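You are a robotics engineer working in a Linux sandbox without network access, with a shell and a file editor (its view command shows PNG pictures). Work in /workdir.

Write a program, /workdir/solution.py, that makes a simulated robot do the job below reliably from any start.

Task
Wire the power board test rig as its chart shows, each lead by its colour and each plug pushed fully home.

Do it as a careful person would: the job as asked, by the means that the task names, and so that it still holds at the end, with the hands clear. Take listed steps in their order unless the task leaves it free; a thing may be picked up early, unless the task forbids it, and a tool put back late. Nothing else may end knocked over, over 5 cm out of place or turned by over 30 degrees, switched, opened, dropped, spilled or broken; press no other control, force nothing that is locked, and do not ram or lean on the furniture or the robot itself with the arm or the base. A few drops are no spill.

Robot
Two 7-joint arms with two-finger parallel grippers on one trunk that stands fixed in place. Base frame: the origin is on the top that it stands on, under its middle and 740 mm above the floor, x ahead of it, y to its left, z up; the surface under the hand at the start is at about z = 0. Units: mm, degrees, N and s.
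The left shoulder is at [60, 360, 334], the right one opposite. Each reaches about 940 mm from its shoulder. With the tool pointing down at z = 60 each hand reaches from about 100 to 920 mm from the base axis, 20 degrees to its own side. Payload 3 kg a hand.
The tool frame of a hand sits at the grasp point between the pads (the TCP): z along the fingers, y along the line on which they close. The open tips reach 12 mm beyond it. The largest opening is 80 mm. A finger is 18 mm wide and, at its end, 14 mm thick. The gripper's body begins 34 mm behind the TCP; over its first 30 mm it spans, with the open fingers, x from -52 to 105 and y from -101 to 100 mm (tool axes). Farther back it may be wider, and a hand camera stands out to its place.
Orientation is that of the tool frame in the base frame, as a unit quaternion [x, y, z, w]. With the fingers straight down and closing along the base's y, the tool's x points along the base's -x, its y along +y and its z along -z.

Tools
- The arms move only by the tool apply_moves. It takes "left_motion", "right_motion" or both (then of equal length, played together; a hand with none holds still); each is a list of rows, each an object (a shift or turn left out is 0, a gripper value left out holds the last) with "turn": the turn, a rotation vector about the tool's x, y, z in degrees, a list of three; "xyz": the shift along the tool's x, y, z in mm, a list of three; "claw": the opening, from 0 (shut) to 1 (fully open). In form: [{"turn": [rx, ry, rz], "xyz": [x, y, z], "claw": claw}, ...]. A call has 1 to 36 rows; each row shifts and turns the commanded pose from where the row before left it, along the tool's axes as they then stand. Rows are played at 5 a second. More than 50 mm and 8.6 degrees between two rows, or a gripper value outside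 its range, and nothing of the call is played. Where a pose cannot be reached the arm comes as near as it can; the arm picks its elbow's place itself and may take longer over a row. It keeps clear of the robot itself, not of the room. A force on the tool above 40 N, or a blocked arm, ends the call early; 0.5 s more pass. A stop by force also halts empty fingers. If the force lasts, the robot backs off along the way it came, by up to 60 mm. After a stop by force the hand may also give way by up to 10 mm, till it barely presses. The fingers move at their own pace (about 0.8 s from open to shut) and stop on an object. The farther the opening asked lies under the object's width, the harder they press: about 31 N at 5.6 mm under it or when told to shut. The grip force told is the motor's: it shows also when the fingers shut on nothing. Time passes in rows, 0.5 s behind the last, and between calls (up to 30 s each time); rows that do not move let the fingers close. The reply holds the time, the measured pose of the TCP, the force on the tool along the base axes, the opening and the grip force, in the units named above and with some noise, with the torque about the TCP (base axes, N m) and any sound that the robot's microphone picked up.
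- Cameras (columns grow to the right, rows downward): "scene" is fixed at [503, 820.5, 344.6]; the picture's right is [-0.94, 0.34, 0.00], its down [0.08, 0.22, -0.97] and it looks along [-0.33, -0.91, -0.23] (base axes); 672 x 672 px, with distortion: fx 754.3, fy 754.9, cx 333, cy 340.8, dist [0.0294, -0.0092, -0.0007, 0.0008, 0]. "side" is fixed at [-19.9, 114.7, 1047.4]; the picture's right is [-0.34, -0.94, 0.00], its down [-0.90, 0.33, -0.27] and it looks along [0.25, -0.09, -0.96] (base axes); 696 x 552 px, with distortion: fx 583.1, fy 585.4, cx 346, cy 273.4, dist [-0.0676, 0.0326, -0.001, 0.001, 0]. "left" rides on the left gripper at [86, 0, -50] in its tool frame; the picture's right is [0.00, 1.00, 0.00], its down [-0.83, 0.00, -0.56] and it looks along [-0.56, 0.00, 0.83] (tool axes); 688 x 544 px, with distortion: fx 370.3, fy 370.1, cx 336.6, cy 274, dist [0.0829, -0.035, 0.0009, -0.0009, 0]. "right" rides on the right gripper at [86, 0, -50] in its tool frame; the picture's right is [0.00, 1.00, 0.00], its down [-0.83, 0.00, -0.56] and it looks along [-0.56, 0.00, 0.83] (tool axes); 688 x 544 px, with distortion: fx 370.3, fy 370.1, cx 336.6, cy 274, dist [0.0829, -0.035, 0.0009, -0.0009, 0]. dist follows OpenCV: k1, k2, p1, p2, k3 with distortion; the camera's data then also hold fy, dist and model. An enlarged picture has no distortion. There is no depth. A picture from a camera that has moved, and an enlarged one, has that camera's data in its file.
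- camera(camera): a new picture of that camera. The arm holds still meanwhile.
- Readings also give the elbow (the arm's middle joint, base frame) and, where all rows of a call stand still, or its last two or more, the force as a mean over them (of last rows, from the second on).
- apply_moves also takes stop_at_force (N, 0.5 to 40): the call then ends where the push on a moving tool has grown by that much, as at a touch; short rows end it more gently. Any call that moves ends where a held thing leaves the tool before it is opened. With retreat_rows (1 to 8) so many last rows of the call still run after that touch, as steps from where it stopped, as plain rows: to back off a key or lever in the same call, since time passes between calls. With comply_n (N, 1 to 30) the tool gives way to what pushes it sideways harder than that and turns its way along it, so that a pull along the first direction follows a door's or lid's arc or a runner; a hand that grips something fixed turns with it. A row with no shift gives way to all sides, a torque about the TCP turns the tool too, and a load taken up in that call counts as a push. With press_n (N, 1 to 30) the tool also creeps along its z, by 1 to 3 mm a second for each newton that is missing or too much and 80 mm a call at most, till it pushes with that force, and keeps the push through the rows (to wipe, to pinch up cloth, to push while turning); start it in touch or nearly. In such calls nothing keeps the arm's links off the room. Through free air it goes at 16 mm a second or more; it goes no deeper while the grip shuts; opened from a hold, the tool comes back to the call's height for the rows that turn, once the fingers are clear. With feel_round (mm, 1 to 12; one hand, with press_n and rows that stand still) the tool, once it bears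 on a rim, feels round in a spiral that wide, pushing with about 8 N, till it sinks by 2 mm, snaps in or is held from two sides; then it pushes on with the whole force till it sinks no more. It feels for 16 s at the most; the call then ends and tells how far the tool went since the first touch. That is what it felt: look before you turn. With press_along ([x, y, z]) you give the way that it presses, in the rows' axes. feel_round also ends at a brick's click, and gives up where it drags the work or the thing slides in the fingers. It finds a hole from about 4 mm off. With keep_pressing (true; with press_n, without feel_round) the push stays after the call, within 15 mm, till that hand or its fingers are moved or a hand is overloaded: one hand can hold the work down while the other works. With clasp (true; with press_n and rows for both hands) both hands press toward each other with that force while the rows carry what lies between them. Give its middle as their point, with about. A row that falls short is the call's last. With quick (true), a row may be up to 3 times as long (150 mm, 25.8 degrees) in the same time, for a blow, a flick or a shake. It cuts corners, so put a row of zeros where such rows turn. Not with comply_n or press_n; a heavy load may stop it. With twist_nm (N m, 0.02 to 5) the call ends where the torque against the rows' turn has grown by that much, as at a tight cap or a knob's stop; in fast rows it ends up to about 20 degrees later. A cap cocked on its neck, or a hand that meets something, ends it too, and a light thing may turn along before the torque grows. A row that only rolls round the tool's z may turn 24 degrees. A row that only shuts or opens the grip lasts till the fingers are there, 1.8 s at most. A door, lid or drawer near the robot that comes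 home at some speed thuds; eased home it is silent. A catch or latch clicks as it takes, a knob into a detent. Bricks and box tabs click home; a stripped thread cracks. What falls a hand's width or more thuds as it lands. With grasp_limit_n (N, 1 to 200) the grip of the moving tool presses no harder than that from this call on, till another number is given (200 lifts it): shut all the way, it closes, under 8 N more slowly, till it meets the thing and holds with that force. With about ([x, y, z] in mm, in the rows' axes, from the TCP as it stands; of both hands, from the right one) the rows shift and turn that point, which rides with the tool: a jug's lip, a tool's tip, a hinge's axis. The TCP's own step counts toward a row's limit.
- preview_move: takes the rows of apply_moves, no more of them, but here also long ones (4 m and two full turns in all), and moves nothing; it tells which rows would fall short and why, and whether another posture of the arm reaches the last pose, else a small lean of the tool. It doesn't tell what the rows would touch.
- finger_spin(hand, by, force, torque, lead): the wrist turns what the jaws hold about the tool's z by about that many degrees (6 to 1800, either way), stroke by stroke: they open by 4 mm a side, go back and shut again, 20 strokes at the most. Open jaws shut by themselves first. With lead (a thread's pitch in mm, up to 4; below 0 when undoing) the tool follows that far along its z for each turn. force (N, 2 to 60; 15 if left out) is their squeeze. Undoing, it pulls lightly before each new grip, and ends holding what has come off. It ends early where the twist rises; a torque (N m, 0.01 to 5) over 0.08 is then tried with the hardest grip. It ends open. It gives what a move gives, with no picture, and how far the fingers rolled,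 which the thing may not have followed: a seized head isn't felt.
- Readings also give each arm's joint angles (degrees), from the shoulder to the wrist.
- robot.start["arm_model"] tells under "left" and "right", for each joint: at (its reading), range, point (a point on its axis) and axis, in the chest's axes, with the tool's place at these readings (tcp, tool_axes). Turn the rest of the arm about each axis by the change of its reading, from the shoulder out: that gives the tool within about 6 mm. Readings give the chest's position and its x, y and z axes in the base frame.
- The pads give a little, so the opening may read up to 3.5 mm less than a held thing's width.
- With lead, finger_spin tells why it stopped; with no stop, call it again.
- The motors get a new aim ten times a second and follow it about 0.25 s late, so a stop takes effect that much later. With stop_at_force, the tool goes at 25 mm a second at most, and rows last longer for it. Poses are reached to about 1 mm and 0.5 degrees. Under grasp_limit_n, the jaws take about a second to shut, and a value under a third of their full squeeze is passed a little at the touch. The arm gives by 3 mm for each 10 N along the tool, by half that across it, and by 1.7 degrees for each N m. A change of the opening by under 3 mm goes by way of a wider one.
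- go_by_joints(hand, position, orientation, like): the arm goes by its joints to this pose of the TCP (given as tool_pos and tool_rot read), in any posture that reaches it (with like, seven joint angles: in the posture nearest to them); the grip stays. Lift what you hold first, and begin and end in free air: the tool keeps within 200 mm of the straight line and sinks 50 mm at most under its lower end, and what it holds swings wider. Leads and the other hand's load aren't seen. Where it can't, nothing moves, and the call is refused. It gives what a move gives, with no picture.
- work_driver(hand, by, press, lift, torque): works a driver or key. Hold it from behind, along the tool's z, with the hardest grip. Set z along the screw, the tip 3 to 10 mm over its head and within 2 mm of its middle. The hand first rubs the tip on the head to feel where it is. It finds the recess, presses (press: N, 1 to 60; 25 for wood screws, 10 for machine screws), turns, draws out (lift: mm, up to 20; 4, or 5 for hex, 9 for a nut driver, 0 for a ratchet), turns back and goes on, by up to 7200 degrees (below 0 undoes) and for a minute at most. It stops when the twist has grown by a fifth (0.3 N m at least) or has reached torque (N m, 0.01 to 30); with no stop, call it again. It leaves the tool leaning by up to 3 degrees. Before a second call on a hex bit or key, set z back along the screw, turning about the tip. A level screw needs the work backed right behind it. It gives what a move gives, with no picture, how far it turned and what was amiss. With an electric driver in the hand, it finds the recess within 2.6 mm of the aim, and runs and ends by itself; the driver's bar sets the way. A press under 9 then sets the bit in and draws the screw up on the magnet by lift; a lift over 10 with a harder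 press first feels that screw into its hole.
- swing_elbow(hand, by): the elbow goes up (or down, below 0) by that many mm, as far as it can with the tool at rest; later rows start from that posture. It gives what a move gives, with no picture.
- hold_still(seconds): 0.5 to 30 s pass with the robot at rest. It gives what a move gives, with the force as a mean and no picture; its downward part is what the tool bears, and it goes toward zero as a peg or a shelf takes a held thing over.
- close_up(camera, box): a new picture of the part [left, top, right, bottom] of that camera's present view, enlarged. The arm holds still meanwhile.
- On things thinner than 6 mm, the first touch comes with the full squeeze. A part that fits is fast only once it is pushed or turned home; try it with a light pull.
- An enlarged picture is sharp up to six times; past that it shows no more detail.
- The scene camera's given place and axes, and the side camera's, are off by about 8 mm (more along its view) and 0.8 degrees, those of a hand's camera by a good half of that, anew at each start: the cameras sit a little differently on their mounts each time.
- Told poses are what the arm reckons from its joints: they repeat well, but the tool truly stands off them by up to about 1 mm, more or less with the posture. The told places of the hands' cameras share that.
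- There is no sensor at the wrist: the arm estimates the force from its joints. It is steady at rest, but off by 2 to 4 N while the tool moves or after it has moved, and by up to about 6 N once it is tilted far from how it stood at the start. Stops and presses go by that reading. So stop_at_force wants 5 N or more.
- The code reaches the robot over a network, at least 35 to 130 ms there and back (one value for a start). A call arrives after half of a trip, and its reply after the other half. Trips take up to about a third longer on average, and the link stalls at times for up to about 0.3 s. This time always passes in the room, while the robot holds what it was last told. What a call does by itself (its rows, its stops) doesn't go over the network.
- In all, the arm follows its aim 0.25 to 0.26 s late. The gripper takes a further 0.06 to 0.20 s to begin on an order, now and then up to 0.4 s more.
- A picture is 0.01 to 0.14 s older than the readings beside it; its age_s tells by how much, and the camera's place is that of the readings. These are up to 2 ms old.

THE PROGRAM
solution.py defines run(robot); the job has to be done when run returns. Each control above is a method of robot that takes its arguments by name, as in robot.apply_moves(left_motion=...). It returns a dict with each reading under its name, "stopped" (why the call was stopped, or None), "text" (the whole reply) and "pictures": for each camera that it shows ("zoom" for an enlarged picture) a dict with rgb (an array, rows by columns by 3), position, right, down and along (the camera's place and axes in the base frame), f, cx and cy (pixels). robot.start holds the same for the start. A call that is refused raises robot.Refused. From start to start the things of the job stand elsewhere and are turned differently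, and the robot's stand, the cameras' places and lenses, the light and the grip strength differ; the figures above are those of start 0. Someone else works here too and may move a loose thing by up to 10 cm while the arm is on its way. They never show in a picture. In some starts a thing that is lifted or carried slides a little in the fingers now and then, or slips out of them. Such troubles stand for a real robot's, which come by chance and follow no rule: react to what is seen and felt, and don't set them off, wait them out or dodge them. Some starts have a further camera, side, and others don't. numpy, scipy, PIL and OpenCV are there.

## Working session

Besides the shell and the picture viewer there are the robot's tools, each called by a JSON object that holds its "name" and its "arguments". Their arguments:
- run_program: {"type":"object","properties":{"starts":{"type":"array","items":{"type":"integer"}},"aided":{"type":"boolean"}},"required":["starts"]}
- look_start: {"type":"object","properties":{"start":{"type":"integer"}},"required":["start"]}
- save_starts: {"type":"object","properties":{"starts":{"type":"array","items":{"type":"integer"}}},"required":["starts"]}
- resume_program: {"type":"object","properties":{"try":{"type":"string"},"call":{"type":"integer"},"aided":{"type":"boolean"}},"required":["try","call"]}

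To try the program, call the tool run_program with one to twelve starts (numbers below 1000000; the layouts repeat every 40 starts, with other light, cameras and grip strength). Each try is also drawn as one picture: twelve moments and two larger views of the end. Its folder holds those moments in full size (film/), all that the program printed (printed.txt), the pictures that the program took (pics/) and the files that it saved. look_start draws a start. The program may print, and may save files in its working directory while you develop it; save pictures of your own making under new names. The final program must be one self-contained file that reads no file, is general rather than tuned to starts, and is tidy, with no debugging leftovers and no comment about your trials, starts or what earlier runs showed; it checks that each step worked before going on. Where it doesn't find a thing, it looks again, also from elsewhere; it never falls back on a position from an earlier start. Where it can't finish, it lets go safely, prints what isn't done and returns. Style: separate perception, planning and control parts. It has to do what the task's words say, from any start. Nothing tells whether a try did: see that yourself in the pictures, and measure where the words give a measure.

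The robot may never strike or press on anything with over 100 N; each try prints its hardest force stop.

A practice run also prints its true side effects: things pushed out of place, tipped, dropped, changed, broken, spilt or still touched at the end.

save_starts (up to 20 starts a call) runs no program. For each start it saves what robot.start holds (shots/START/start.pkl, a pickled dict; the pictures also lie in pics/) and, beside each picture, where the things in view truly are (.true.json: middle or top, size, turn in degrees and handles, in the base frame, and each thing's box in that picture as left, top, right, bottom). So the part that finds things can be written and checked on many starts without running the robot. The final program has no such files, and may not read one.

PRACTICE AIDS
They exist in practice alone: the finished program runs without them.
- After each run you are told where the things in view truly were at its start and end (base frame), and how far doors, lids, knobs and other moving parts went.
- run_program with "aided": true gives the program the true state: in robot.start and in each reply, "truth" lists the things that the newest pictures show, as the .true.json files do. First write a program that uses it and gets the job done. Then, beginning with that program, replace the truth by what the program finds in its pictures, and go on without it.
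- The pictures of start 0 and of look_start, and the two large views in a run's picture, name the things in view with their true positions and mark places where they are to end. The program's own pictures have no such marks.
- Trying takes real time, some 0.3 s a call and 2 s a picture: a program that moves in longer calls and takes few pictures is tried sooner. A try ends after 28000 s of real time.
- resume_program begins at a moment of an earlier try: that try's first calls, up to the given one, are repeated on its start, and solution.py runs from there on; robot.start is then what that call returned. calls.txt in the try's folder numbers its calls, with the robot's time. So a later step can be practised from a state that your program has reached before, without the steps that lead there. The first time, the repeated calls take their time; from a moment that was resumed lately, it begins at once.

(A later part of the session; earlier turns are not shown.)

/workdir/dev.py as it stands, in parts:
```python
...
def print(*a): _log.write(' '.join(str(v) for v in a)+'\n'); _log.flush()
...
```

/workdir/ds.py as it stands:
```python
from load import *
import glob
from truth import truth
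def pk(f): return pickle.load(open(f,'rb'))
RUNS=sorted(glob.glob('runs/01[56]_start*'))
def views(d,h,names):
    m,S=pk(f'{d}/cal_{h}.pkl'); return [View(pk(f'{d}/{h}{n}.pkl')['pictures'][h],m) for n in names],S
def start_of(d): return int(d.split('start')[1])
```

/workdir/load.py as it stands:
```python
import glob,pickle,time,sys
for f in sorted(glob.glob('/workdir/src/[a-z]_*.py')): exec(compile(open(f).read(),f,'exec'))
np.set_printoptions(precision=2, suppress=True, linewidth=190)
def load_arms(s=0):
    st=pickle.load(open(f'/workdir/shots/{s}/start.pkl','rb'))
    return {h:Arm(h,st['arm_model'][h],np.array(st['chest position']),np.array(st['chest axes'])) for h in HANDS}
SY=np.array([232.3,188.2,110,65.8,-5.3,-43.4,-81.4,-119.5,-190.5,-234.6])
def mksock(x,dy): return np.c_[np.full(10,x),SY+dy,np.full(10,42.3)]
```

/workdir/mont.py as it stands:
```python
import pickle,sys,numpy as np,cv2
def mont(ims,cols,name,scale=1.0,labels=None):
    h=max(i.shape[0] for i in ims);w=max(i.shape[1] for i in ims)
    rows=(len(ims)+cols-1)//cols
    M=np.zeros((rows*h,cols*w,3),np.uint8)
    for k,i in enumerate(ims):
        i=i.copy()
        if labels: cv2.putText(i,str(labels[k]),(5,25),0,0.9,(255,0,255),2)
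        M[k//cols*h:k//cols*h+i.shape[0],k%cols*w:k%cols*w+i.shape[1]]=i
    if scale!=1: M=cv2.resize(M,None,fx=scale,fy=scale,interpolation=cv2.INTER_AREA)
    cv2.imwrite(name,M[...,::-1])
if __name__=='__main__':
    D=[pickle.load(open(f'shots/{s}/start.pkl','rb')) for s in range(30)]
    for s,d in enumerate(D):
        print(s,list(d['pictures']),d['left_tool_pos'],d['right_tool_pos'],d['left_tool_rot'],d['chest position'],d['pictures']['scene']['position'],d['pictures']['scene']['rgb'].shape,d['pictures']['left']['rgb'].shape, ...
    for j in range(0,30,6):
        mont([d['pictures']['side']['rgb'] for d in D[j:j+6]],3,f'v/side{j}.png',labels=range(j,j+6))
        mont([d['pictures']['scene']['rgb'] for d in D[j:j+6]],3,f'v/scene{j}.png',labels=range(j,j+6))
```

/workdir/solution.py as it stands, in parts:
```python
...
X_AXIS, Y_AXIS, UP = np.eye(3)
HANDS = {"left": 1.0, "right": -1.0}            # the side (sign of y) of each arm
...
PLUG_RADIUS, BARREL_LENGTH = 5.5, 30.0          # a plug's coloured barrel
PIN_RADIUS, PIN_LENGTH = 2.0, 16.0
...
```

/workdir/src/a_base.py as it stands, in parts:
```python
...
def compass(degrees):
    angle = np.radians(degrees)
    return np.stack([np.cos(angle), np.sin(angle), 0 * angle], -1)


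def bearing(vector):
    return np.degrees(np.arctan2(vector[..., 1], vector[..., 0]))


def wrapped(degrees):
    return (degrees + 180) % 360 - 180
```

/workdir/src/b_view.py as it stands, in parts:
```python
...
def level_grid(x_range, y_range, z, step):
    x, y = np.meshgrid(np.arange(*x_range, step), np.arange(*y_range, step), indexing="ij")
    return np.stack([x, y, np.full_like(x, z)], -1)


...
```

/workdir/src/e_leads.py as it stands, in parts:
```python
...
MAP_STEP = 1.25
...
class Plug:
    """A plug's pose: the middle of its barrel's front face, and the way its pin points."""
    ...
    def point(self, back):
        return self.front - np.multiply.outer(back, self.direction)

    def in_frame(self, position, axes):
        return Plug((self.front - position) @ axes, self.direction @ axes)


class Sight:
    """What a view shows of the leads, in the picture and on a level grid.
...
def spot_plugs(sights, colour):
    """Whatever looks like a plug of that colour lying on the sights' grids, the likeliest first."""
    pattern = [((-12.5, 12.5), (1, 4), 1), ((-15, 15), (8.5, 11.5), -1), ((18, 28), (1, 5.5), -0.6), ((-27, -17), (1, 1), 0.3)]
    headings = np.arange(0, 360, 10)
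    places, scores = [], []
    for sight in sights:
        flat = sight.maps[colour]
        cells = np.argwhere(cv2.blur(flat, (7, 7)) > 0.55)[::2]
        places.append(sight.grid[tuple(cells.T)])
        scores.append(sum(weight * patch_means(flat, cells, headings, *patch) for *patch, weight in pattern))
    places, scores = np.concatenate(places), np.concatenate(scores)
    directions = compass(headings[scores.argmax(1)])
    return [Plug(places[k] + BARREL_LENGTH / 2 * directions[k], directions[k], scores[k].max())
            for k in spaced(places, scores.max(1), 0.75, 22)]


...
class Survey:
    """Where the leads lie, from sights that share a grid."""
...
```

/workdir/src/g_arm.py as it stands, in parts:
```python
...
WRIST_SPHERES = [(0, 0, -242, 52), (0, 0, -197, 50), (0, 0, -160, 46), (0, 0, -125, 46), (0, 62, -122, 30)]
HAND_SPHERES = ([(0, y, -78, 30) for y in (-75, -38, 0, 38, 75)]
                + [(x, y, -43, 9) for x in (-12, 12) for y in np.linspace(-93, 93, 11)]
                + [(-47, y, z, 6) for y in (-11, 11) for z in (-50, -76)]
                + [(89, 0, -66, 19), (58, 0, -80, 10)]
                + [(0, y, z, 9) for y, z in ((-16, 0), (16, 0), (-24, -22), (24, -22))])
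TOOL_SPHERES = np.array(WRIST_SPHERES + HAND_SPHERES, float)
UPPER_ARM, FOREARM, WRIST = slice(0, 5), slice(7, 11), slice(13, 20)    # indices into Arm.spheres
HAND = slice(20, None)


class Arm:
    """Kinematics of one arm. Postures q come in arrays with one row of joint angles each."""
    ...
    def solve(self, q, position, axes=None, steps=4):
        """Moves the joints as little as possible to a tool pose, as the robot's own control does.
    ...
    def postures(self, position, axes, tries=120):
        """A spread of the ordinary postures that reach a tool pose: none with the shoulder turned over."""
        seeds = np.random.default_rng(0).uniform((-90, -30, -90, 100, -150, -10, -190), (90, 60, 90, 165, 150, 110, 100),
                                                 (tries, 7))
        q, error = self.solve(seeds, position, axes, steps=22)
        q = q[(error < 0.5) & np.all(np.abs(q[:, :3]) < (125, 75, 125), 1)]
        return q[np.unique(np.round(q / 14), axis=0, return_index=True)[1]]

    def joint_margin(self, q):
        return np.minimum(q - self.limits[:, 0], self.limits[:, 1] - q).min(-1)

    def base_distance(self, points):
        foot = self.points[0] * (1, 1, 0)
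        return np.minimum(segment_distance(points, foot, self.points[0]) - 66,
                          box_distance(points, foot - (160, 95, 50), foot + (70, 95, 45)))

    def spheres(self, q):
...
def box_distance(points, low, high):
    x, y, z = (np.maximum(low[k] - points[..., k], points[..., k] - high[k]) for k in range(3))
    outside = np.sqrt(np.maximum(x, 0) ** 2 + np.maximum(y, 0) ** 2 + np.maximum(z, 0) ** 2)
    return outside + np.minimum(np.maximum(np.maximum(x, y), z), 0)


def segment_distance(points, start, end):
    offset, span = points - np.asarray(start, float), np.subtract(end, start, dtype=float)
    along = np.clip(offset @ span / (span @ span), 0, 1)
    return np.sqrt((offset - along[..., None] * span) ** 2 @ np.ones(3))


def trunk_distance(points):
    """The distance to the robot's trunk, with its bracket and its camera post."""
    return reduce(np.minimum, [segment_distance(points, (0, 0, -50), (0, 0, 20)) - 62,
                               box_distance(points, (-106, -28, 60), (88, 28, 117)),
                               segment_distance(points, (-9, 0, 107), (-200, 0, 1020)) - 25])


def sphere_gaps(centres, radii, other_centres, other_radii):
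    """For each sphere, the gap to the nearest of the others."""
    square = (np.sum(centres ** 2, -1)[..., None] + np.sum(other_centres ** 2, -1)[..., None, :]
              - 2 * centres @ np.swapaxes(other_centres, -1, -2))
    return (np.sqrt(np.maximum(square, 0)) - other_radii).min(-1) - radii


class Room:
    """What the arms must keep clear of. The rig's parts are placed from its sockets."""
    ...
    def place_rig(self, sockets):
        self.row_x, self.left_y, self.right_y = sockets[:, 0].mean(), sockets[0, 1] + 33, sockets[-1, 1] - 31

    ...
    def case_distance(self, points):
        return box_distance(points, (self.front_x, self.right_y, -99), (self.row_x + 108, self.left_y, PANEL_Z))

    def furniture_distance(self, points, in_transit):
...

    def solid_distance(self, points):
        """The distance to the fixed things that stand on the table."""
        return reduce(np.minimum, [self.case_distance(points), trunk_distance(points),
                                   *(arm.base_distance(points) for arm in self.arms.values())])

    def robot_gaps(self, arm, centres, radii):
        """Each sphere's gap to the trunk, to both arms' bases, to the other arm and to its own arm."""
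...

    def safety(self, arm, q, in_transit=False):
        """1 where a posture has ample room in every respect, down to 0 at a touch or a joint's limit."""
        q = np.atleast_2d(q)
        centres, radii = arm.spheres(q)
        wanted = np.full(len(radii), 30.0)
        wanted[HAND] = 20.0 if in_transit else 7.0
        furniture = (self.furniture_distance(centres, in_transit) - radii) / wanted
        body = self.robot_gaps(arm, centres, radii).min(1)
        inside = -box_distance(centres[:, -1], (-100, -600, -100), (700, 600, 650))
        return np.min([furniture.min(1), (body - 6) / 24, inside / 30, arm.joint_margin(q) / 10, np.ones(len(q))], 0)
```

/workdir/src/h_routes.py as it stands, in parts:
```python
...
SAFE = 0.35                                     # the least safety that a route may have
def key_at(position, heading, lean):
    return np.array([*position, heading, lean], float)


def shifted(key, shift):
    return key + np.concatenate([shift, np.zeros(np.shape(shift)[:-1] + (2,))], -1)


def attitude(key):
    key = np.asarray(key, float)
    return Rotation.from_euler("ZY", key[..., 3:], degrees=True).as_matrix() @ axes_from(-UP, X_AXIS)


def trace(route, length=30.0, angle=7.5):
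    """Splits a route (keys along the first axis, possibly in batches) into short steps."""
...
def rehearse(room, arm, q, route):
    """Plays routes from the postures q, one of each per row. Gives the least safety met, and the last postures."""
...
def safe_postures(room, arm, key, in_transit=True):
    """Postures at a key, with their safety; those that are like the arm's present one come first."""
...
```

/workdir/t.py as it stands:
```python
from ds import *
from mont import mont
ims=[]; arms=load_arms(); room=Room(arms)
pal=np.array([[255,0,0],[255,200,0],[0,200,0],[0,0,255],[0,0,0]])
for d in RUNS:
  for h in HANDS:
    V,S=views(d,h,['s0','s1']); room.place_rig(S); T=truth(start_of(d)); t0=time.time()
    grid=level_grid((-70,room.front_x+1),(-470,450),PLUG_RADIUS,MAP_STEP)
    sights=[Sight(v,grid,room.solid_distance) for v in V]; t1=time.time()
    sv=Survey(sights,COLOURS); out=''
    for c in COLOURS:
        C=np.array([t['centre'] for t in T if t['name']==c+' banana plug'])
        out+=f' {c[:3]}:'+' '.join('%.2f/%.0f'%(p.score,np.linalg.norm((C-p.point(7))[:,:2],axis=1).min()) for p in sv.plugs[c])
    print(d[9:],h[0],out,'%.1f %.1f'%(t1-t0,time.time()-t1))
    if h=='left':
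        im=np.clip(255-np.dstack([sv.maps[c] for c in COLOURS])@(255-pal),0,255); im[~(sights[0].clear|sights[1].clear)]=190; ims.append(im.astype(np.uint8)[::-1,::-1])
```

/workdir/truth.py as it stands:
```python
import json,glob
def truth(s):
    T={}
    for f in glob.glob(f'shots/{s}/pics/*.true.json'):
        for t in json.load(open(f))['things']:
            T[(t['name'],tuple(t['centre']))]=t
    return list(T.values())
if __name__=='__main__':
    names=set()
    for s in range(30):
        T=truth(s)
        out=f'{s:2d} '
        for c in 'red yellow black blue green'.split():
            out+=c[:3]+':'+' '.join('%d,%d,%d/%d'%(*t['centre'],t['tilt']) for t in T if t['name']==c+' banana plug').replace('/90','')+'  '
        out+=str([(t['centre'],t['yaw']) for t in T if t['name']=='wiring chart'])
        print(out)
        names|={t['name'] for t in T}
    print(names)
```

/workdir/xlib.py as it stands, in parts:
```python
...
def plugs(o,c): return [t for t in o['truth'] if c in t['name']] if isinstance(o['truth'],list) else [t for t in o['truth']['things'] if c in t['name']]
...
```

```bash
cd /workdir; python3 - <<'E'
p='/workdir/src/e_leads.py'; s=open(p).read()
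s=s.replace("((18, 28), (1, 5.5), -0.6)","((17, 32), (1, 4), -0.8)").replace("0.75, 22)","0.75, 32)")
open(p,'w').write(s)
E
python3 t.py
cat > src/i_plans.py <<'E'


# ---- Plugging in ---------------------------------------------------------------------
# The hand takes a lying plug from above, with its camera over the cable. It sets the pin against the
# front of an instrument and rolls the plug upright between the loosened pads; then it pushes it home.

GRASP_BACK = 21.0                               # from the barrel's front to the middle of the pads
WALL_HEADING, WALL_LEAN = 180.0, -10.0          # the tool's attitude at the instrument's front
LAST_SLANT = 4.0                                # how far from upright the front can bring a plug
LIFT = 50.0 * UP


@dataclass
class Tether:
    """Where a plug's cable runs to, and how far from there the hand may take the plug."""
    anchor: np.ndarray
    reach: float = np.inf

    def allows(self, route):
        distances = np.linalg.norm(np.array(route)[..., :3] - self.anchor, axis=-1)
        return distances.max(0) <= np.maximum(self.reach, distances[0] + 5)

    def winding(self, route):
        """The most that the cable, which leaves on the camera's side, gets wound round the fingers."""
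        steps = np.array([route[0], *trace(route)])
        winding = steps[..., 3] - np.unwrap(bearing(self.anchor - steps[..., :3]), period=360, axis=0)
        return np.abs(winding - winding[0] + wrapped(winding[0])).max(0)


@dataclass
class Plan:
    hand: str
    posture: np.ndarray                         # at the first key of the approach
    approach: list                              # two keys to look from, and the grasp
    carry: list                                 # from the lifted grasp on
    merit: float


def grasp_key(point, heading, lean):
    """The key at which the ends of the pads lie round a point, and reach 4 mm under it."""
    key = key_at(point, heading, lean)
    fingers = attitude(key)[:, 2]
    height = 12 * -fingers[2] + 9 * abs(np.sin(np.radians(lean))) - 4
    return shifted(key, fingers * height / fingers[2])


def approach_keys(room, grasp):
    side = compass(grasp[3] + 90)
    side *= np.sign(side @ (np.array([room.front_x - 100, 0, 0]) - grasp[:3]) * 0.2 + side[0] * (room.front_x - 100 - grasp[0]))
    return [shifted(grasp, 115 * UP + 55 * side), shifted(grasp, 85 * UP), grasp]


def hinge_of(held):
    """The point between the pads that a held plug (given in the tool frame) turns about, and its pin's reach."""
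    back = held.front[0] / held.direction[0]
    return held.point(back) * (1, 0, 1), back + PIN_LENGTH


def pivot_keys(held, wall, heading, count):
    """Keys that bring a held plug upright with its pin on a wall (a point of it), and the plug as then held."""
    hinge, reach = hinge_of(held)
    axes = attitude(key_at(wall, heading, WALL_LEAN))
    slants = np.linspace(np.degrees(np.arccos(-(axes @ held.direction)[2])), LAST_SLANT, count)
    keys = []
    for slant, height in zip(np.radians(slants), np.linspace(22, 33, count)):
        direction = np.array([np.sin(slant), 0, -np.cos(slant)])
        tip = np.array([wall[0] - PIN_RADIUS, wall[1], height])
        keys.append(key_at(tip - (reach - PIN_RADIUS) * direction - axes @ hinge, heading, WALL_LEAN))
    return keys, Plug(hinge + (reach - PIN_LENGTH) * direction @ axes, direction @ axes)


def seated_key(held, socket, heading):
    """The tool's key with the held plug upright and home in the socket."""
    key = key_at(socket, heading, np.degrees(np.arctan2(held.direction[0], held.direction[2])))
    return shifted(key, -attitude(key) @ held.front)


def socket_route(start, seated):
    """From the end of the pivot to just over the socket, clear of the plugs in the row."""
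    over = shifted(seated, (PIN_LENGTH + 8) * UP)
    raised = np.array([start[0] - 6, start[1], over[2], *start[3:]])
    if abs(over[1] - start[1]) < 15:
        return [raised, over]
    return [shifted(raised, -35 * X_AXIS), shifted(over, -60 * X_AXIS), over]


def way_out(seated):
    return [shifted(seated, 45 * UP), shifted(seated, 130 * UP - 30 * X_AXIS)]


def carry_routes(start, end, count):
    """Routes from start to end: straight ones first, then random ones that swing wide and turn either way."""
    random = np.random.default_rng(1)
    wide = (np.arange(count) >= count // 6)[:, None]
    turn_by = wrapped(end[3] - start[3])
    ends = np.tile(end, (count, 1))
    ends[:, 3] = start[3] + turn_by - 360 * np.sign(turn_by) * (abs(turn_by) > 100) * (random.random(count) < 0.5)
    route = [np.tile(start, (count, 1))]
    for share in (0.3, 0.7):
        key = start + (ends - start) * np.clip(share + wide * random.uniform(-0.6, 0.6, (count, 5)), 0, 1)
        key[:, :3] += wide * random.uniform((-40, -30, 0), (70, 30, 50), (count, 3))
        key[:, 0] = np.minimum(key[:, 0], end[0] - 25)
        route.append(key)
    return [*route, ends]


def best_carry(room, arm, postures, start, onward, tether, count=90):
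    """The best route from start to the first of the onward keys, from which the rest of them can be played too.

    Gives the index of the posture that it begins with, the route and its merit; or None.
    """
    route = carry_routes(start, onward[0], count)
    length = np.linalg.norm(np.diff(np.array(route)[..., :3], axis=0), axis=-1).sum(0)
    merit = -length / 2000 - np.maximum(tether.winding(route) - 140, 0) / 200
    chosen = np.flatnonzero(tether.allows(route))
    if not len(chosen):
        return None
    index = np.arange(len(chosen)) % len(postures)
    route = [key[chosen] for key in route]
    safety, _ = rehearse(room, arm, postures[index], route + [route[-1] + key - onward[0] for key in onward[1:]])
    merit = np.where(safety > SAFE, np.minimum(safety, 0.8) + merit[chosen], -np.inf)
    best = np.argmax(merit)
    return (index[best], [key[best] for key in route], merit[best]) if safety[best] > SAFE else None


def plugging_keys(held, wall, socket):
    """The keys from above the wall to the socket and out again, in outline."""
    pivot, upright = pivot_keys(held, wall, WALL_HEADING, 3)
    seated = seated_key(upright, socket, WALL_HEADING)
    before = shifted(pivot[0], -14 * X_AXIS)
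    return [shifted(before, 35 * UP), before, *pivot, *socket_route(pivot[-1], seated), seated, *way_out(seated)]


def plan_with(room, arm, grasp, onward, tether):
    """A plan for one arm to take hold at a grasp and go on through the onward keys, or None."""
    approach = approach_keys(room, grasp)
    arrivals, _ = safe_postures(room, arm, approach[0])
    if not len(arrivals):
        return None
    safety, lifted = rehearse(room, arm, arrivals, [*approach, shifted(grasp, LIFT)])
    fit = np.flatnonzero(safety > max(SAFE, min(safety.max() - 0.2, 0.7)))[:7]
    carry = len(fit) and best_carry(room, arm, lifted[fit], shifted(grasp, LIFT), onward, tether)
    if not carry:
        return None
    index, route, merit = carry
    return Plan(arm.name, arrivals[fit[index]], approach, route, merit + min(safety[fit[index]], 0.8) - 0.8)


def plug_grasp(plug, lean):
    """The key for taking a lying plug, and the plug as then held."""
    grasp = grasp_key(plug.point(GRASP_BACK), bearing(-plug.direction), lean)
    return grasp, plug.in_frame(grasp[:3], attitude(grasp))


def plan_plugging(room, plug, wall, socket, tether):
    """The best plan to take a lying plug to a socket by way of the wall, or None."""
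    plans = []
    for lean in (0, 10, -10):
        grasp, held = plug_grasp(plug, lean)
        onward = plugging_keys(held, wall, socket)
        plans += filter(None, (plan_with(room, arm, grasp, onward, tether) for arm in room.arms.values()))
        if any(plan.merit > 0.45 for plan in plans):
            break
    return max(plans, key=lambda plan: plan.merit, default=None)
E
cat > t2.py <<'E'
from ds import *
import re
arms=load_arms(); room=Room(arms)
for h in HANDS:
    k=key_at([330,340*HANDS[h],470],180,0); room.resting[h]=arms[h].solve(arms[h].reference,k[:3],attitude(k),steps=20)[0][0]
W={'red': [0, 2], 'yellow': [3, 4], 'green': [7, 9], 'blue': [6, 8], 'black': [1, 5]}
for d in RUNS:
    V,S=views(d,'left',['s0','s1']); room.place_rig(S)
    grid=level_grid((-70,room.front_x+1),(-470,450),PLUG_RADIUS,MAP_STEP)
    sv=Survey([Sight(v,grid,room.solid_distance) for v in V],COLOURS); print(d,S[0])
    for c in COLOURS:
        P=sorted(sv.plugs[c][:2],key=lambda p:-p.front[1]); out=f'  {c:7s}'
        for i,p in enumerate(P):
            s=S[W[c][i]]; t0=time.time()
            pl=plan_plugging(room,p,s-19.5*X_AXIS,s,Tether(P[1-i].front))
            out+=f' ({p.front[0]:4.0f},{p.front[1]:4.0f},{bearing(p.direction):4.0f}) '+(f'{pl.hand[0]} {pl.merit:.2f} lean {pl.approach[2][4]:3.0f}' if pl else '------         ')+' %.1fs'%(time.time()-t0)
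        print(out)
E
python3 t2.py
```

```text
start2 l  red:1.24/0 1.24/5 yel:1.26/1 1.24/6 gre:1.28/2 1.26/4 blu:1.24/2 1.21/1 bla:1.19/1 1.11/1 0.3 0.1
start2 r  red:1.25/7 1.24/3 yel:1.26/2 1.22/4 gre:1.27/4 1.26/2 blu:1.26/2 1.21/3 bla:1.19/1 1.15/4 0.3 0.1
start1 l  red:1.28/4 1.24/3 yel:1.26/8 1.24/3 gre:1.23/2 1.21/3 blu:1.26/3 1.21/1 bla:1.22/3 1.02/6 0.3 0.1
start1 r  red:1.26/5 1.24/1 yel:1.26/5 1.24/2 gre:1.24/6 1.21/2 blu:1.25/4 1.22/2 bla:1.24/5 1.21/2 0.86/148 0.3 0.1
start10 l  red:1.23/2 1.23/4 yel:1.26/4 1.21/1 gre:1.25/2 1.24/2 0.80/455 blu:1.26/3 1.24/3 bla:1.23/2 1.21/4 0.3 0.1
start10 r  red:1.25/3 1.23/2 yel:1.25/5 1.23/2 gre:1.26/3 1.25/0 0.82/456 blu:1.25/3 1.25/2 bla:1.25/4 1.25/4 0.3 0.1
start11 l  red:1.26/4 1.22/4 yel:1.26/6 1.22/1 gre:1.26/1 1.25/1 blu:1.27/1 1.24/1 bla:1.18/3 1.16/1 0.3 0.1
start11 r  red:1.26/3 1.18/1 yel:1.23/8 1.20/1 gre:1.24/1 1.23/3 blu:1.26/1 1.22/1 bla:1.18/3 1.14/1 0.3 0.1
start15 l  red:1.27/4 1.15/3 yel:1.24/1 1.22/4 gre:1.25/4 1.21/1 0.78/456 blu:1.25/2 1.24/3 bla:1.16/1 1.02/3 0.3 0.1
start15 r  red:1.27/4 1.19/1 yel:1.26/1 1.24/3 gre:1.25/1 1.24/4 0.80/457 blu:1.27/3 1.25/3 bla:1.17/2 1.02/3 0.3 0.1
start22 l  red:1.25/5 1.24/2 yel:1.26/2 1.19/2 gre:1.25/2 1.25/1 blu:1.22/2 1.20/0 bla:1.22/2 1.21/2 0.3 0.1
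start22 r  red:1.26/8 1.23/2 yel:1.26/6 1.19/2 gre:1.26/3 1.26/4 blu:1.22/3 1.20/1 bla:1.23/5 1.22/1 0.3 0.1
start3 l  red:1.23/8 1.22/2 yel:1.27/2 1.24/2 gre:1.20/2 1.09/3 blu:1.24/2 1.19/2 bla:1.21/2 1.19/3 0.3 0.1
start3 r  red:1.23/1 1.21/7 yel:1.27/5 1.25/2 gre:1.20/4 1.13/2 blu:1.24/1 1.21/3 bla:1.17/1 1.17/4 0.3 0.1
start5 l  red:1.23/4 1.23/3 yel:1.25/1 1.24/8 gre:1.21/4 1.16/3 blu:1.19/3 1.18/2 bla:1.18/3 1.01/2 0.3 0.1
start5 r  red:1.22/6 1.19/2 yel:1.27/4 1.25/2 gre:1.17/1 1.16/7 blu:1.17/5 1.16/3 bla:1.17/2 1.13/8 0.3 0.1
start9 l  red:1.27/5 1.23/1 yel:1.25/1 1.23/3 gre:1.26/5 1.19/2 blu:1.26/7 1.20/1 bla:1.17/1 1.07/4 0.3 0.1
start9 r  red:1.26/6 1.24/2 yel:1.25/3 1.24/3 gre:1.23/2 1.23/6 blu:1.23/5 1.19/2 bla:1.16/2 0.79/4 0.3 0.1
runs/015_start2 [307.13 232.92  42.45]
  red     ( -11, 205, 110) ------          0.1s (  95, -98, -70) ------          0.2s
  yellow  ( 151, 149,  80) r 0.59 lean   0 0.3s (  82,-167,-100) l 0.21 lean   0 0.3s
  green   ( 212,   4,  90) r 0.38 lean  10 1.0s ( 200,-319, -90) ------          0.1s
  blue    (  85,  78, 110) ------          0.1s ( 168,-230, -70) l 0.30 lean  10 0.3s
  black   ( 232, 230,  90) r 0.62 lean   0 0.3s ( 256,-200, -90) ------          0.1s
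runs/016_start1 [358.05 182.1   42.67]
  red     ( 119, 117,  80) ------          0.1s (  46,-200,-100) l 0.61 lean  10 0.2s
  yellow  ( 261, 219,  90) r 0.55 lean   0 0.3s ( 248,-109, -90) l 0.61 lean   0 0.4s
  green   ( 271,  75,  90) l 0.43 lean -10 1.1s ( 267,-245,-100) ------          0.9s
  blue    ( 214, -39,  80) r 0.59 lean   0 0.3s ( 162,-357,-100) ------          0.1s
  black   ( 210,  92, 100) r 0.59 lean   0 0.4s ( 319,-329, -70) ------          0.2s
runs/016_start10 [357.28 132.21  42.75]
  red     ( 179, 100, 100) r 0.67 lean -10 0.5s ( 158,-219, -90) l 0.68 lean  10 0.5s
  yellow  ( 229, 112,  90) r 0.57 lean   0 0.4s ( 241,-210, -90) l 0.59 lean   0 0.3s
  green   ( 265, -22,  90) r 0.32 lean   0 0.9s ( 254,-344, -90) ------          0.1s
  blue    ( 142,  -3, 110) ------          0.1s ( 206,-320, -80) ------          0.1s
  black   ( 296, 129,  90) l 0.61 lean   0 0.5s ( 301,-304, -90) l 0.56 lean   0 0.3s
runs/016_start11 [356.92 232.52  42.6 ]
  red     ( 224, 324,  70) ------          0.1s ( 122,  16,-110) ------          0.2s
  yellow  ( 244, 195,  90) r 0.58 lean   0 0.3s ( 185,-114,-120) l 0.58 lean   0 0.4s
  green   ( 265,  94,  80) r 0.54 lean   0 0.4s ( 251,-220, -90) l 0.38 lean   0 0.8s
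  blue    ( 221,  54,  80) r 0.58 lean   0 0.4s ( 161,-260,-100) l 0.68 lean  10 0.3s
  black   ( 279, 198,  90) r 0.62 lean   0 0.4s ( 306,-232, -90) ------          0.1s
runs/016_start15 [357.71 132.7   42.59]
  red     ( 210, 215,  80) r 0.59 lean   0 0.2s ( 176,-108, -90) l 0.57 lean   0 0.3s
  yellow  ( 216,  53,  70) r 0.59 lean   0 0.4s ( 119,-255,-100) ------          0.1s
  green   ( 266, -24, 100) r 0.44 lean   0 1.0s ( 308,-344, -80) ------          0.5s
  blue    ( 110, -88, 120) l -0.02 lean  10 1.3s ( 236,-383, -70) ------          0.1s
  black   ( 271, 167, 100) r 0.61 lean   0 0.4s ( 308,-261, -90) ------          0.1s
runs/016_start22 [356.61 232.55  42.43]
  red     (  72, 147, 110) ------          0.1s ( 183,-157, -70) l 0.51 lean   0 0.2s
  yellow  ( 216, 168,  70) r 0.59 lean   0 0.2s ( 112,-134,-120) l 0.41 lean -10 0.5s
  green   ( 279,  35,  90) r 0.57 lean   0 0.4s ( 280,-286, -90) l 0.51 lean -10 0.9s
  blue    ( 210,  92,  80) r 0.56 lean   0 0.4s ( 160,-224,-100) l 0.53 lean   0 0.3s
  black   ( 294, 270,  90) r 0.60 lean   0 0.2s ( 295,-161, -90) l 0.58 lean   0 0.3s
runs/016_start3 [357.57 232.36  42.35]
  red     ( 115, 196, 100) r 0.45 lean  10 0.5s ( 278,  39,  30) l 0.60 lean   0 0.3s
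  yellow  ( 224, 256,  90) r 0.56 lean  10 0.3s ( 218, -66, -90) l 0.60 lean   0 0.4s
  green   ( 275,  30,  90) r 0.57 lean   0 0.4s ( 240,-285,-100) l 0.25 lean  10 0.6s
  blue    ( 152,  77, 100) ------          0.1s ( 200,-236, -80) l 0.74 lean  10 0.5s
  black   ( 271, 206,  90) r 0.63 lean   0 0.4s ( 235,-222,-100) l 0.56 lean   0 0.3s
runs/016_start5 [307.29 283.67  41.97]
  red     ( 145, 210,  90) ------          0.4s ( 132,-112, -90) ------          0.5s
  yellow  ( 190, 352,  90) ------          0.1s ( 189,  28, -90) ------          0.2s
  green   ( 225, 172,  80) r 0.53 lean   0 0.2s ( 187,-150,-100) l 0.60 lean   0 0.3s
  blue    ( 156,  35, 100) ------          0.1s ( 194,-282, -80) ------          0.1s
  black   ( 229, 249,  90) ------          0.5s ( 266,-181, -80) ------          0.2s
runs/016_start9 [357.09 231.45  42.43]
  red     ( 112, 140,  90) ------          0.2s (  98,-182, -90) l 0.41 lean   0 0.4s
  yellow  ( 240, 304,  90) ------          0.1s ( 259, -17, -80) r 0.62 lean   0 0.4s
  green   ( 195, 158, 110) r 0.51 lean   0 0.6s ( 275,-156, -80) l 0.37 lean   0 1.1s
  blue    (  94,  18, 120) ------          0.1s ( 235,-274, -60) ------          0.2s
  black   ( 305, 190,  90) ------          0.2s ( 311,-240, -90) ------          0.2s
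```

```bash
cd /workdir; cat >> load.py <<'E'
def why(room,arm,q,in_transit=False):
    q=np.atleast_2d(q); c,r=arm.spheres(q); wanted=np.full(len(r),30.0); wanted[HAND]=20 if in_transit else 7
    nm=['up']*5+['elb']*2+['fore']*6+['wr']*7+['body']*27+['box']*4+['cam']*2+['fing']*4
    T={}
    f=((room.furniture_distance(c,in_transit)-r)/wanted)[0]; T['furn:'+nm[f.argmin()]]=f.min()
    g=((trunk_distance(c)-r)[0]-6)/24; T['trunk:'+nm[g.argmin()]]=g.min()
    for o in room.arms.values():
        g=((o.base_distance(c)-r)[0]-6)/24
        if o is arm: g[:FOREARM.start]=9
        T[('own' if o is arm else 'other')+'base:'+nm[g.argmin()]]=g.min()
        if o is not arm:
            oc,orr=o.spheres(room.resting[o.name]); g=(sphere_gaps(c,r,oc[0],orr)[0]-16)/24; T['otherarm:'+nm[g.argmin()]]=g.min()
    T['self']=(room.robot_gaps(arm,c,r).min()-6)/24+1e-6
    m=np.minimum(q-arm.limits[:,0],arm.limits[:,1]-q)[0]/10; T['j%d'%(m.argmin()+1)]=m.min()
    k=min(T,key=T.get); return '%s %.2f'%(k,T[k])
def why_key(room,arm,key,in_transit=False):
    q=arm.postures(key[:3],attitude(key))
    if not len(q): return 'noIK'
    return why(room,arm,q[room.safety(arm,q,in_transit).argmax()],in_transit)
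def parked_room():
    arms=load_arms(); room=Room(arms)
    for h in HANDS:
        k=key_at([330,340*HANDS[h],470],180,0); room.resting[h]=arms[h].solve(arms[h].reference,k[:3],attitude(k),steps=20)[0][0]
    return room
E
cat > t2.py <<'E'
from ds import *
room=parked_room(); arms=room.arms
W={'red': [0, 2], 'yellow': [3, 4], 'green': [7, 9], 'blue': [6, 8], 'black': [1, 5]}
for d in RUNS:
    V,S=views(d,'left',['s0','s1']); room.place_rig(S)
    grid=level_grid((-70,room.front_x+1),(-470,450),PLUG_RADIUS,MAP_STEP)
    sv=Survey([Sight(v,grid,room.solid_distance) for v in V],COLOURS); print(d,S[0])
    for c in COLOURS:
        P=sorted(sv.plugs[c][:2],key=lambda p:-p.front[1])
        for i,p in enumerate(P):
            s=S[W[c][i]]; t0=time.time()
            pl=plan_plugging(room,p,s-19.5*X_AXIS,s,Tether(P[1-i].front))
            if pl: continue
            g,held=plug_grasp(p,0); A=approach_keys(room,g); O=plugging_keys(held,s-19.5*X_AXIS,s)
            print(f'  {c[:3]} ({p.front[0]:4.0f},{p.front[1]:4.0f},{bearing(p.direction):4.0f})',*[f'| {h[0]}: {why_key(room,a,A[0],True)}, {why_key(room,a,g)}, {why_key(room,a,O[1])}' for h,a in arms.items()])
E
python3 t2.py
```

```text
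runs/015_start2 [307.13 232.92  42.45]
  red ( -11, 205, 110) | l: self -0.27, furn:fing 0.64, j5 1.25 | r: otherarm:wr -1.31, trunk:wr 0.56, j7 1.66
  red (  95, -98, -70) | l: trunk:fing 1.59, trunk:cam -1.85, j4 1.45 | r: j4 0.59, trunk:cam -1.85, j7 1.90
  gre ( 200,-319, -90) | l: otherarm:wr -1.65, otherbase:body -0.51, j7 1.67 | r: noIK, ownbase:body -0.51, j5 1.25
  blu (  85,  78, 110) | l: j4 0.57, trunk:body -1.52, j7 1.93 | r: trunk:body 1.66, trunk:body -1.52, j4 1.83
  bla ( 256,-200, -90) | l: otherarm:wr 2.52, furn:fing -0.12, j7 1.49 | r: j6 0.49, furn:fing -0.12, trunk:fore 1.99
runs/016_start1 [358.05 182.1   42.67]
  red ( 119, 117,  80) | l: j4 0.54, trunk:cam -0.55, j4 1.20 | r: trunk:fore 1.11, trunk:cam -0.55, j7 1.88
  gre ( 267,-245,-100) | l: otherarm:wr 2.23, furn:fing 0.64, furn:wr 2.47 | r: j6 0.63, furn:fing 0.64, j4 0.66
  blu ( 162,-357,-100) | l: otherbase:body -0.50, otherbase:body -2.22, j7 2.28 | r: ownbase:body -0.50, ownbase:body -2.22, j4 0.91
  bla ( 319,-329, -70) | l: otherbase:body 1.16, furn:fing -0.60, j7 1.60 | r: j6 0.63, furn:fing -0.60, j4 2.17
runs/016_start10 [357.28 132.21  42.75]
  gre ( 254,-344, -90) | l: otherbase:body -1.20, furn:fing 0.64, furn:wr 2.47 | r: ownbase:body -1.20, furn:fing 0.64, j4 0.52
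  blu ( 142,  -3, 110) | l: j4 1.64, trunk:body -0.63, j7 1.88 | r: j4 1.49, trunk:body -0.63, j4 1.20
  blu ( 206,-320, -80) | l: otherbase:body 1.41, otherbase:body -0.77, furn:wr 2.47 | r: j6 0.63, ownbase:body -0.77, j4 0.64
runs/016_start11 [356.92 232.52  42.6 ]
  red ( 224, 324,  70) | l: j6 0.15, ownbase:body -0.44, j4 0.96 | r: otherbase:body 1.85, otherbase:body -0.44, furn:wr 2.47
  red ( 122,  16,-110) | l: j4 1.19, trunk:body -0.61, j4 1.94 | r: trunk:body 1.68, trunk:body -0.61, j7 1.59
  bla ( 306,-232, -90) | l: j2 3.17, furn:fing -0.14, j7 2.20 | r: j6 0.62, furn:fing -0.14, trunk:elb 1.85
runs/016_start15 [357.71 132.7   42.59]
  yel ( 119,-255,-100) | l: otherarm:wr 0.18, otherarm:wr -0.35, j7 1.59 | r: self 0.11, ownbase:body 0.26, j4 2.01
  gre ( 308,-344, -80) | l: otherbase:body 0.62, furn:fing 0.31, furn:wr 2.47 | r: ownbase:body 0.62, furn:fing 0.31, trunk:elb 0.51
  blu ( 236,-383, -70) | l: otherarm:wr 1.44, otherbase:body -0.05, furn:wr 2.47 | r: j6 0.56, ownbase:body -0.05, j4 0.63
  bla ( 308,-261, -90) | l: otherbase:body 2.74, furn:fing -0.24, j7 2.07 | r: j5 0.00, furn:fing -0.24, j4 1.58
runs/016_start22 [356.61 232.55  42.43]
  red (  72, 147, 110) | l: j6 0.26, trunk:cam 0.07, j4 0.96 | r: otherarm:wr 1.82, trunk:cam 0.07, furn:wr 2.47
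runs/016_start3 [357.57 232.36  42.35]
  blu ( 152,  77, 100) | l: j4 1.08, trunk:body -0.85, j7 1.82 | r: trunk:body 2.06, trunk:body -0.85, j4 2.31
runs/016_start5 [307.29 283.67  41.97]
  red ( 145, 210,  90) | l: j6 0.55, furn:fing 0.64, ownbase:cam 1.54 | r: furn:up 1.05, furn:fing 0.64, furn:up 1.19
  red ( 132,-112, -90) | l: trunk:fore 2.40, furn:fing 0.64, j6 1.08 | r: trunk:fore 0.62, furn:fing 0.64, furn:up 1.14
  yel ( 190, 352,  90) | l: noIK, ownbase:body -1.67, j4 1.34 | r: otherbase:body -3.06, otherbase:body -1.68, furn:up 1.07
  yel ( 189,  28, -90) | l: j4 1.33, trunk:body -0.13, trunk:cam 2.16 | r: j7 1.05, trunk:body -0.13, furn:up 1.15
  blu ( 156,  35, 100) | l: j4 1.34, trunk:body -1.58, j7 1.53 | r: furn:up 1.55, trunk:body -1.59, trunk:fore 1.19
  blu ( 194,-282, -80) | l: otherbase:body 1.80, otherbase:body -0.15, j7 1.45 | r: j6 0.74, ownbase:body -0.15, j4 1.10
  bla ( 229, 249,  90) | l: self 0.43, ownbase:body 0.56, j5 1.26 | r: otherarm:wr 0.41, otherbase:body 0.56, furn:up 1.05
  bla ( 266,-181, -80) | l: trunk:fore 1.11, furn:fing -0.94, trunk:fore 1.22 | r: j6 0.63, furn:fing -0.92, trunk:fore 1.11
runs/016_start9 [357.09 231.45  42.43]
  red ( 112, 140,  90) | l: j5 0.50, trunk:cam -0.02, j4 0.97 | r: trunk:fore 1.11, trunk:cam -0.02, furn:wr 2.47
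  yel ( 240, 304,  90) | l: ownbase:body -0.41, ownbase:body 0.23, trunk:elb 1.46 | r: otherbase:body -0.41, otherbase:body 0.23, j7 2.13
  blu (  94,  18, 120) | l: j4 1.02, trunk:body -1.87, j7 1.82 | r: trunk:fing 1.51, trunk:body -1.87, trunk:elb 1.82
  blu ( 235,-274, -60) | l: otherarm:wr 3.02, otherbase:body -0.04, j7 1.74 | r: noIK, ownbase:body -0.04, j4 1.12
  bla ( 305, 190,  90) | l: j6 0.48, furn:fing 0.04, j4 1.15 | r: furn:up 2.48, furn:fing 0.04, j7 1.88
  bla ( 311,-240, -90) | l: otherarm:wr 3.37, furn:fing -0.85, j7 2.19 | r: j6 0.63, furn:fing -0.85, trunk:elb 1.89
```

```bash
cd /workdir; python3 - <<'E'
p='/workdir/src/g_arm.py'; s=open(p).read()
s=s.replace('''                + [(89, 0, -66, 19), (58, 0, -80, 10)]
                + [(0, y, z, 9) for y, z in ((-16, 0), (16, 0), (-24, -22), (24, -22))])
TOOL_SPHERES = np.array(WRIST_SPHERES + HAND_SPHERES, float)
UPPER_ARM, FOREARM, WRIST = slice(0, 5), slice(7, 11), slice(13, 20)    # indices into Arm.spheres
HAND = slice(20, None)
''','''                + [(89, 0, -66, 19), (58, 0, -80, 10)])
FINGER_SPHERES = [(x, side * y, z, 3) for x in (-6, 6) for side in (-1, 1) for y, z in ((19, 2), (29, -27))]
TOOL_SPHERES = np.array(WRIST_SPHERES + HAND_SPHERES + FINGER_SPHERES, float)
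UPPER_ARM, FOREARM, WRIST = slice(0, 5), slice(7, 11), slice(13, 20)    # indices into Arm.spheres
HAND = slice(-len(HAND_SPHERES + FINGER_SPHERES), None)
''')
s=s.replace('''        return np.minimum(segment_distance(points, foot, self.points[0]) - 66,
                          box_distance(points, foot - (160, 95, 50), foot + (70, 95, 45)))''','''        return reduce(np.minimum, [segment_distance(points, foot, self.points[0]) - 66,
                                   segment_distance(points, foot - 95 * X_AXIS + 50 * UP, foot) - 74,
                                   box_distance(points, foot - (160, 97, 50), foot + (40, 97, 30))])''')
s=s.replace('''    def safety(self, arm, q, in_transit=False):
        """1 where a posture has ample room in every respect, down to 0 at a touch or a joint's limit."""
        q = np.atleast_2d(q)
        centres, radii = arm.spheres(q)
        wanted = np.full(len(radii), 30.0)
        wanted[HAND] = 20.0 if in_transit else 7.0
        furniture = (self.furniture_distance(centres, in_transit) - radii) / wanted
        body = self.robot_gaps(arm, centres, radii).min(1)
        inside = -box_distance(centres[:, -1], (-100, -600, -100), (700, 600, 650))
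        return np.min([furniture.min(1), (body - 6) / 24, inside / 30, arm.joint_margin(q) / 10, np.ones(len(q))], 0)
''','''    def furniture_safety(self, centres, radii, in_transit):
        wanted = np.full(len(radii), 30.0)
        wanted[HAND] = 20.0 if in_transit else 6.0
        return ((self.furniture_distance(centres, in_transit) - radii) / wanted).min(1)

    def safety(self, arm, q, in_transit=False):
        """1 where a posture has ample room in every respect, down to 0 at a touch or a joint's limit."""
        q = np.atleast_2d(q)
        centres, radii = arm.spheres(q)
        body = self.robot_gaps(arm, centres, radii).min(1)
        inside = -box_distance(centres[:, -1], (-100, -600, -100), (700, 600, 650))
        return np.min([self.furniture_safety(centres, radii, in_transit), (body - 6) / 24, inside / 30,
                       arm.joint_margin(q) / 10, np.ones(len(q))], 0)

    def tool_safety(self, positions, axes):
        """The same for tool poses alone, whichever arm is to take them."""
        centres, radii = positions[:, None] + TOOL_SPHERES[:, :3] @ axes.transpose(0, 2, 1), TOOL_SPHERES[:, 3]
        body = (self.robot_distance(centres) - radii).min(1)
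        return np.minimum(self.furniture_safety(centres, radii, False), (body - 6) / 24)
''')
s=s.replace('''    def solid_distance(self, points):
        """The distance to the fixed things that stand on the table."""
        return reduce(np.minimum, [self.case_distance(points), trunk_distance(points),
                                   *(arm.base_distance(points) for arm in self.arms.values())])
''','''    def robot_distance(self, points):
        return reduce(np.minimum, [arm.base_distance(points) for arm in self.arms.values()], trunk_distance(points))

    def solid_distance(self, points):
        """The distance to the fixed things that can hide a part of the table."""
        return np.minimum(self.case_distance(points), self.robot_distance(points))
''')
open(p,'w').write(s)

p='/workdir/src/i_plans.py'; s=open(p).read()
a=s.index('def grasp_key'); b=s.index('def hinge_of')
s=s[:a]+'''def grasp_key(point, heading, lean, depth):
    """The key at which the ends of the pads lie round a point and reach by depth under it."""
    key = key_at(point, heading, lean)
    fingers = attitude(key)[:, 2]
    height = 12 * -fingers[2] + 9 * abs(np.sin(np.radians(lean))) - depth
    return shifted(key, fingers * height / fingers[2])


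def approach_keys(room, grasp):
    """Two keys from which to look at what is to be grasped, the first on the roomier side; and the grasp."""
    sides = shifted(grasp, 115 * UP + 55 * compass(grasp[3] + np.array([90, -90])))
    roomier = np.argmax(room.tool_safety(sides[:, :3], attitude(sides)).clip(max=2) - np.abs(sides[:, 0] - 260) / 1000)
    return [sides[roomier], shifted(grasp, 85 * UP), grasp]


'''+s[b:]
s=s.replace("grasp_key(plug.point(GRASP_BACK), bearing(-plug.direction), lean)","grasp_key(plug.point(GRASP_BACK), bearing(-plug.direction), lean, 4.0)")
s=s.replace('''    approach = approach_keys(room, grasp)
    arrivals''','''    if room.tool_safety(grasp[None, :3], attitude(grasp[None]))[0] < SAFE:
        return None
    approach = approach_keys(room, grasp)
    arrivals''')
open(p,'w').write(s)
p='/workdir/load.py'; s=open(p).read()
s=s.replace("['fing']*4","['fing']*8").replace("else 7","else 6")
open(p,'w').write(s)
E
python3 t2.py
```

```text
runs/015_start2 [307.13 232.92  42.45]
  red ( -11, 205, 110) | l: self -0.27, j4 0.66, j5 1.25 | r: otherarm:wr -1.31, trunk:wr 0.56, j7 1.66
  red (  95, -98, -70) | l: trunk:fing 1.55, trunk:cam -1.85, j4 1.45 | r: j4 0.59, trunk:cam -1.85, j7 1.90
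  gre ( 200,-319, -90) | l: otherbase:body 1.36, otherbase:body -0.51, j7 1.67 | r: j6 0.77, ownbase:body -0.51, j5 1.25
  blu (  85,  78, 110) | l: j4 0.57, trunk:body -1.52, j7 1.93 | r: trunk:body 1.66, trunk:body -1.52, j4 1.83
  bla ( 256,-200, -90) | l: trunk:elb 1.04, furn:fing 0.03, j7 1.49 | r: j4 0.75, furn:fing 0.03, trunk:fore 1.99
runs/016_start1 [358.05 182.1   42.67]
  red ( 119, 117,  80) | l: j4 0.54, trunk:cam -0.55, j4 1.20 | r: trunk:fore 1.11, trunk:cam -0.55, j7 1.88
  gre ( 267,-245,-100) | l: otherarm:wr 2.23, furn:body 0.87, furn:wr 2.47 | r: j6 0.63, furn:body 0.87, j4 0.66
  blu ( 162,-356,-100) | l: otherbase:body -0.48, otherbase:body -2.19, j7 2.28 | r: ownbase:body -0.48, ownbase:body -2.19, j4 0.91
  bla ( 319,-329, -70) | l: otherarm:wr 1.45, furn:fing -0.80, j7 1.60 | r: j4 0.75, furn:fing -0.80, j4 2.17
runs/016_start10 [357.28 132.21  42.75]
  gre ( 254,-344, -90) | l: otherarm:wr 1.15, furn:body 0.87, furn:wr 2.47 | r: j6 0.59, furn:body 0.87, j4 0.52
  blu ( 142,  -3, 110) | l: j4 1.64, trunk:body -0.63, j7 1.88 | r: j4 1.49, trunk:body -0.63, j4 1.20
  blu ( 206,-319, -80) | l: otherbase:body 1.43, otherbase:body -0.74, furn:wr 2.47 | r: j6 0.64, ownbase:body -0.74, j4 0.64
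runs/016_start11 [356.92 232.52  42.6 ]
  red ( 224, 324,  70) | l: j6 0.15, ownbase:body -0.44, j4 0.96 | r: otherbase:body 1.85, otherbase:body -0.44, furn:wr 2.47
  red ( 122,  16,-110) | l: j4 1.19, trunk:body -0.61, j4 1.94 | r: trunk:body 1.68, trunk:body -0.61, j7 1.59
  bla ( 306,-232, -90) | l: j2 3.17, furn:fing 0.00, j7 2.20 | r: j6 0.62, furn:fing 0.00, trunk:elb 1.85
runs/016_start15 [357.71 132.7   42.59]
  yel ( 119,-255,-100) | l: otherarm:wr 0.18, otherarm:wr -0.35, j7 1.59 | r: self 0.11, j4 0.53, j4 2.01
  gre ( 308,-342, -80) | l: otherarm:wr 1.22, furn:fing 0.37, furn:wr 2.47 | r: j4 0.64, furn:fing 0.37, trunk:elb 0.51
  blu ( 236,-383, -70) | l: otherarm:wr 1.53, otherbase:body 0.01, furn:wr 2.47 | r: j6 0.56, ownbase:body 0.01, j4 0.63
  bla ( 308,-261, -90) | l: otherbase:body 2.74, furn:fing -0.12, j7 2.07 | r: j5 0.00, furn:fing -0.12, j4 1.58
runs/016_start22 [356.61 232.55  42.43]
  red (  72, 147, 110) | l: j6 0.26, trunk:cam 0.07, j4 0.96 | r: otherarm:wr 1.82, trunk:cam 0.07, furn:wr 2.47
runs/016_start3 [357.57 232.36  42.35]
  blu ( 152,  77, 100) | l: j4 1.08, trunk:body -0.85, j7 1.82 | r: trunk:body 2.06, trunk:body -0.85, j4 2.31
runs/016_start5 [307.29 283.67  41.97]
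  red ( 145, 210,  90) | l: j6 0.55, j4 1.06, ownbase:cam 1.54 | r: furn:up 1.05, furn:up 1.12, furn:up 1.19
  red ( 132,-112, -90) | l: trunk:fore 2.40, trunk:body 0.79, j6 1.08 | r: trunk:fore 0.62, trunk:body 0.79, furn:up 1.14
  yel ( 190, 352,  90) | l: ownbase:body 0.49, ownbase:body -1.67, j4 1.34 | r: otherbase:body 0.49, otherbase:body -1.68, furn:up 1.07
  yel ( 189,  28, -90) | l: j4 1.33, trunk:body -0.13, trunk:cam 2.16 | r: j7 1.05, trunk:body -0.13, furn:up 1.15
  blu ( 156,  35, 100) | l: j4 1.34, trunk:body -1.58, j7 1.53 | r: furn:up 1.55, trunk:body -1.59, trunk:fore 1.19
  blu ( 194,-282, -80) | l: otherbase:body 1.80, otherbase:body 0.01, j7 1.45 | r: j6 0.74, ownbase:body 0.01, j4 1.10
  bla ( 229, 249,  90) | l: j6 0.53, furn:body 0.87, j5 1.26 | r: furn:up 1.07, furn:body 0.87, furn:up 1.05
  bla ( 266,-181, -80) | l: trunk:fore 1.11, furn:fing -0.80, trunk:fore 1.22 | r: j6 0.63, furn:fing -0.80, trunk:fore 1.11
runs/016_start9 [357.09 231.45  42.43]
  red ( 112, 140,  90) | l: j5 0.50, trunk:cam -0.02, j4 0.97 | r: trunk:fore 1.11, trunk:cam -0.02, furn:wr 2.47
  blu (  94,  18, 120) | l: j4 1.02, trunk:body -1.87, j7 1.82 | r: trunk:fing 1.52, trunk:body -1.87, trunk:elb 1.82
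  bla ( 305, 190,  90) | l: j6 0.48, furn:fing 0.22, j4 1.15 | r: furn:up 2.48, furn:fing 0.22, j7 1.88
  bla ( 311,-240, -90) | l: otherarm:wr 3.37, furn:fing -0.80, j7 2.19 | r: j6 0.63, furn:fing -0.80, trunk:elb 1.89
```

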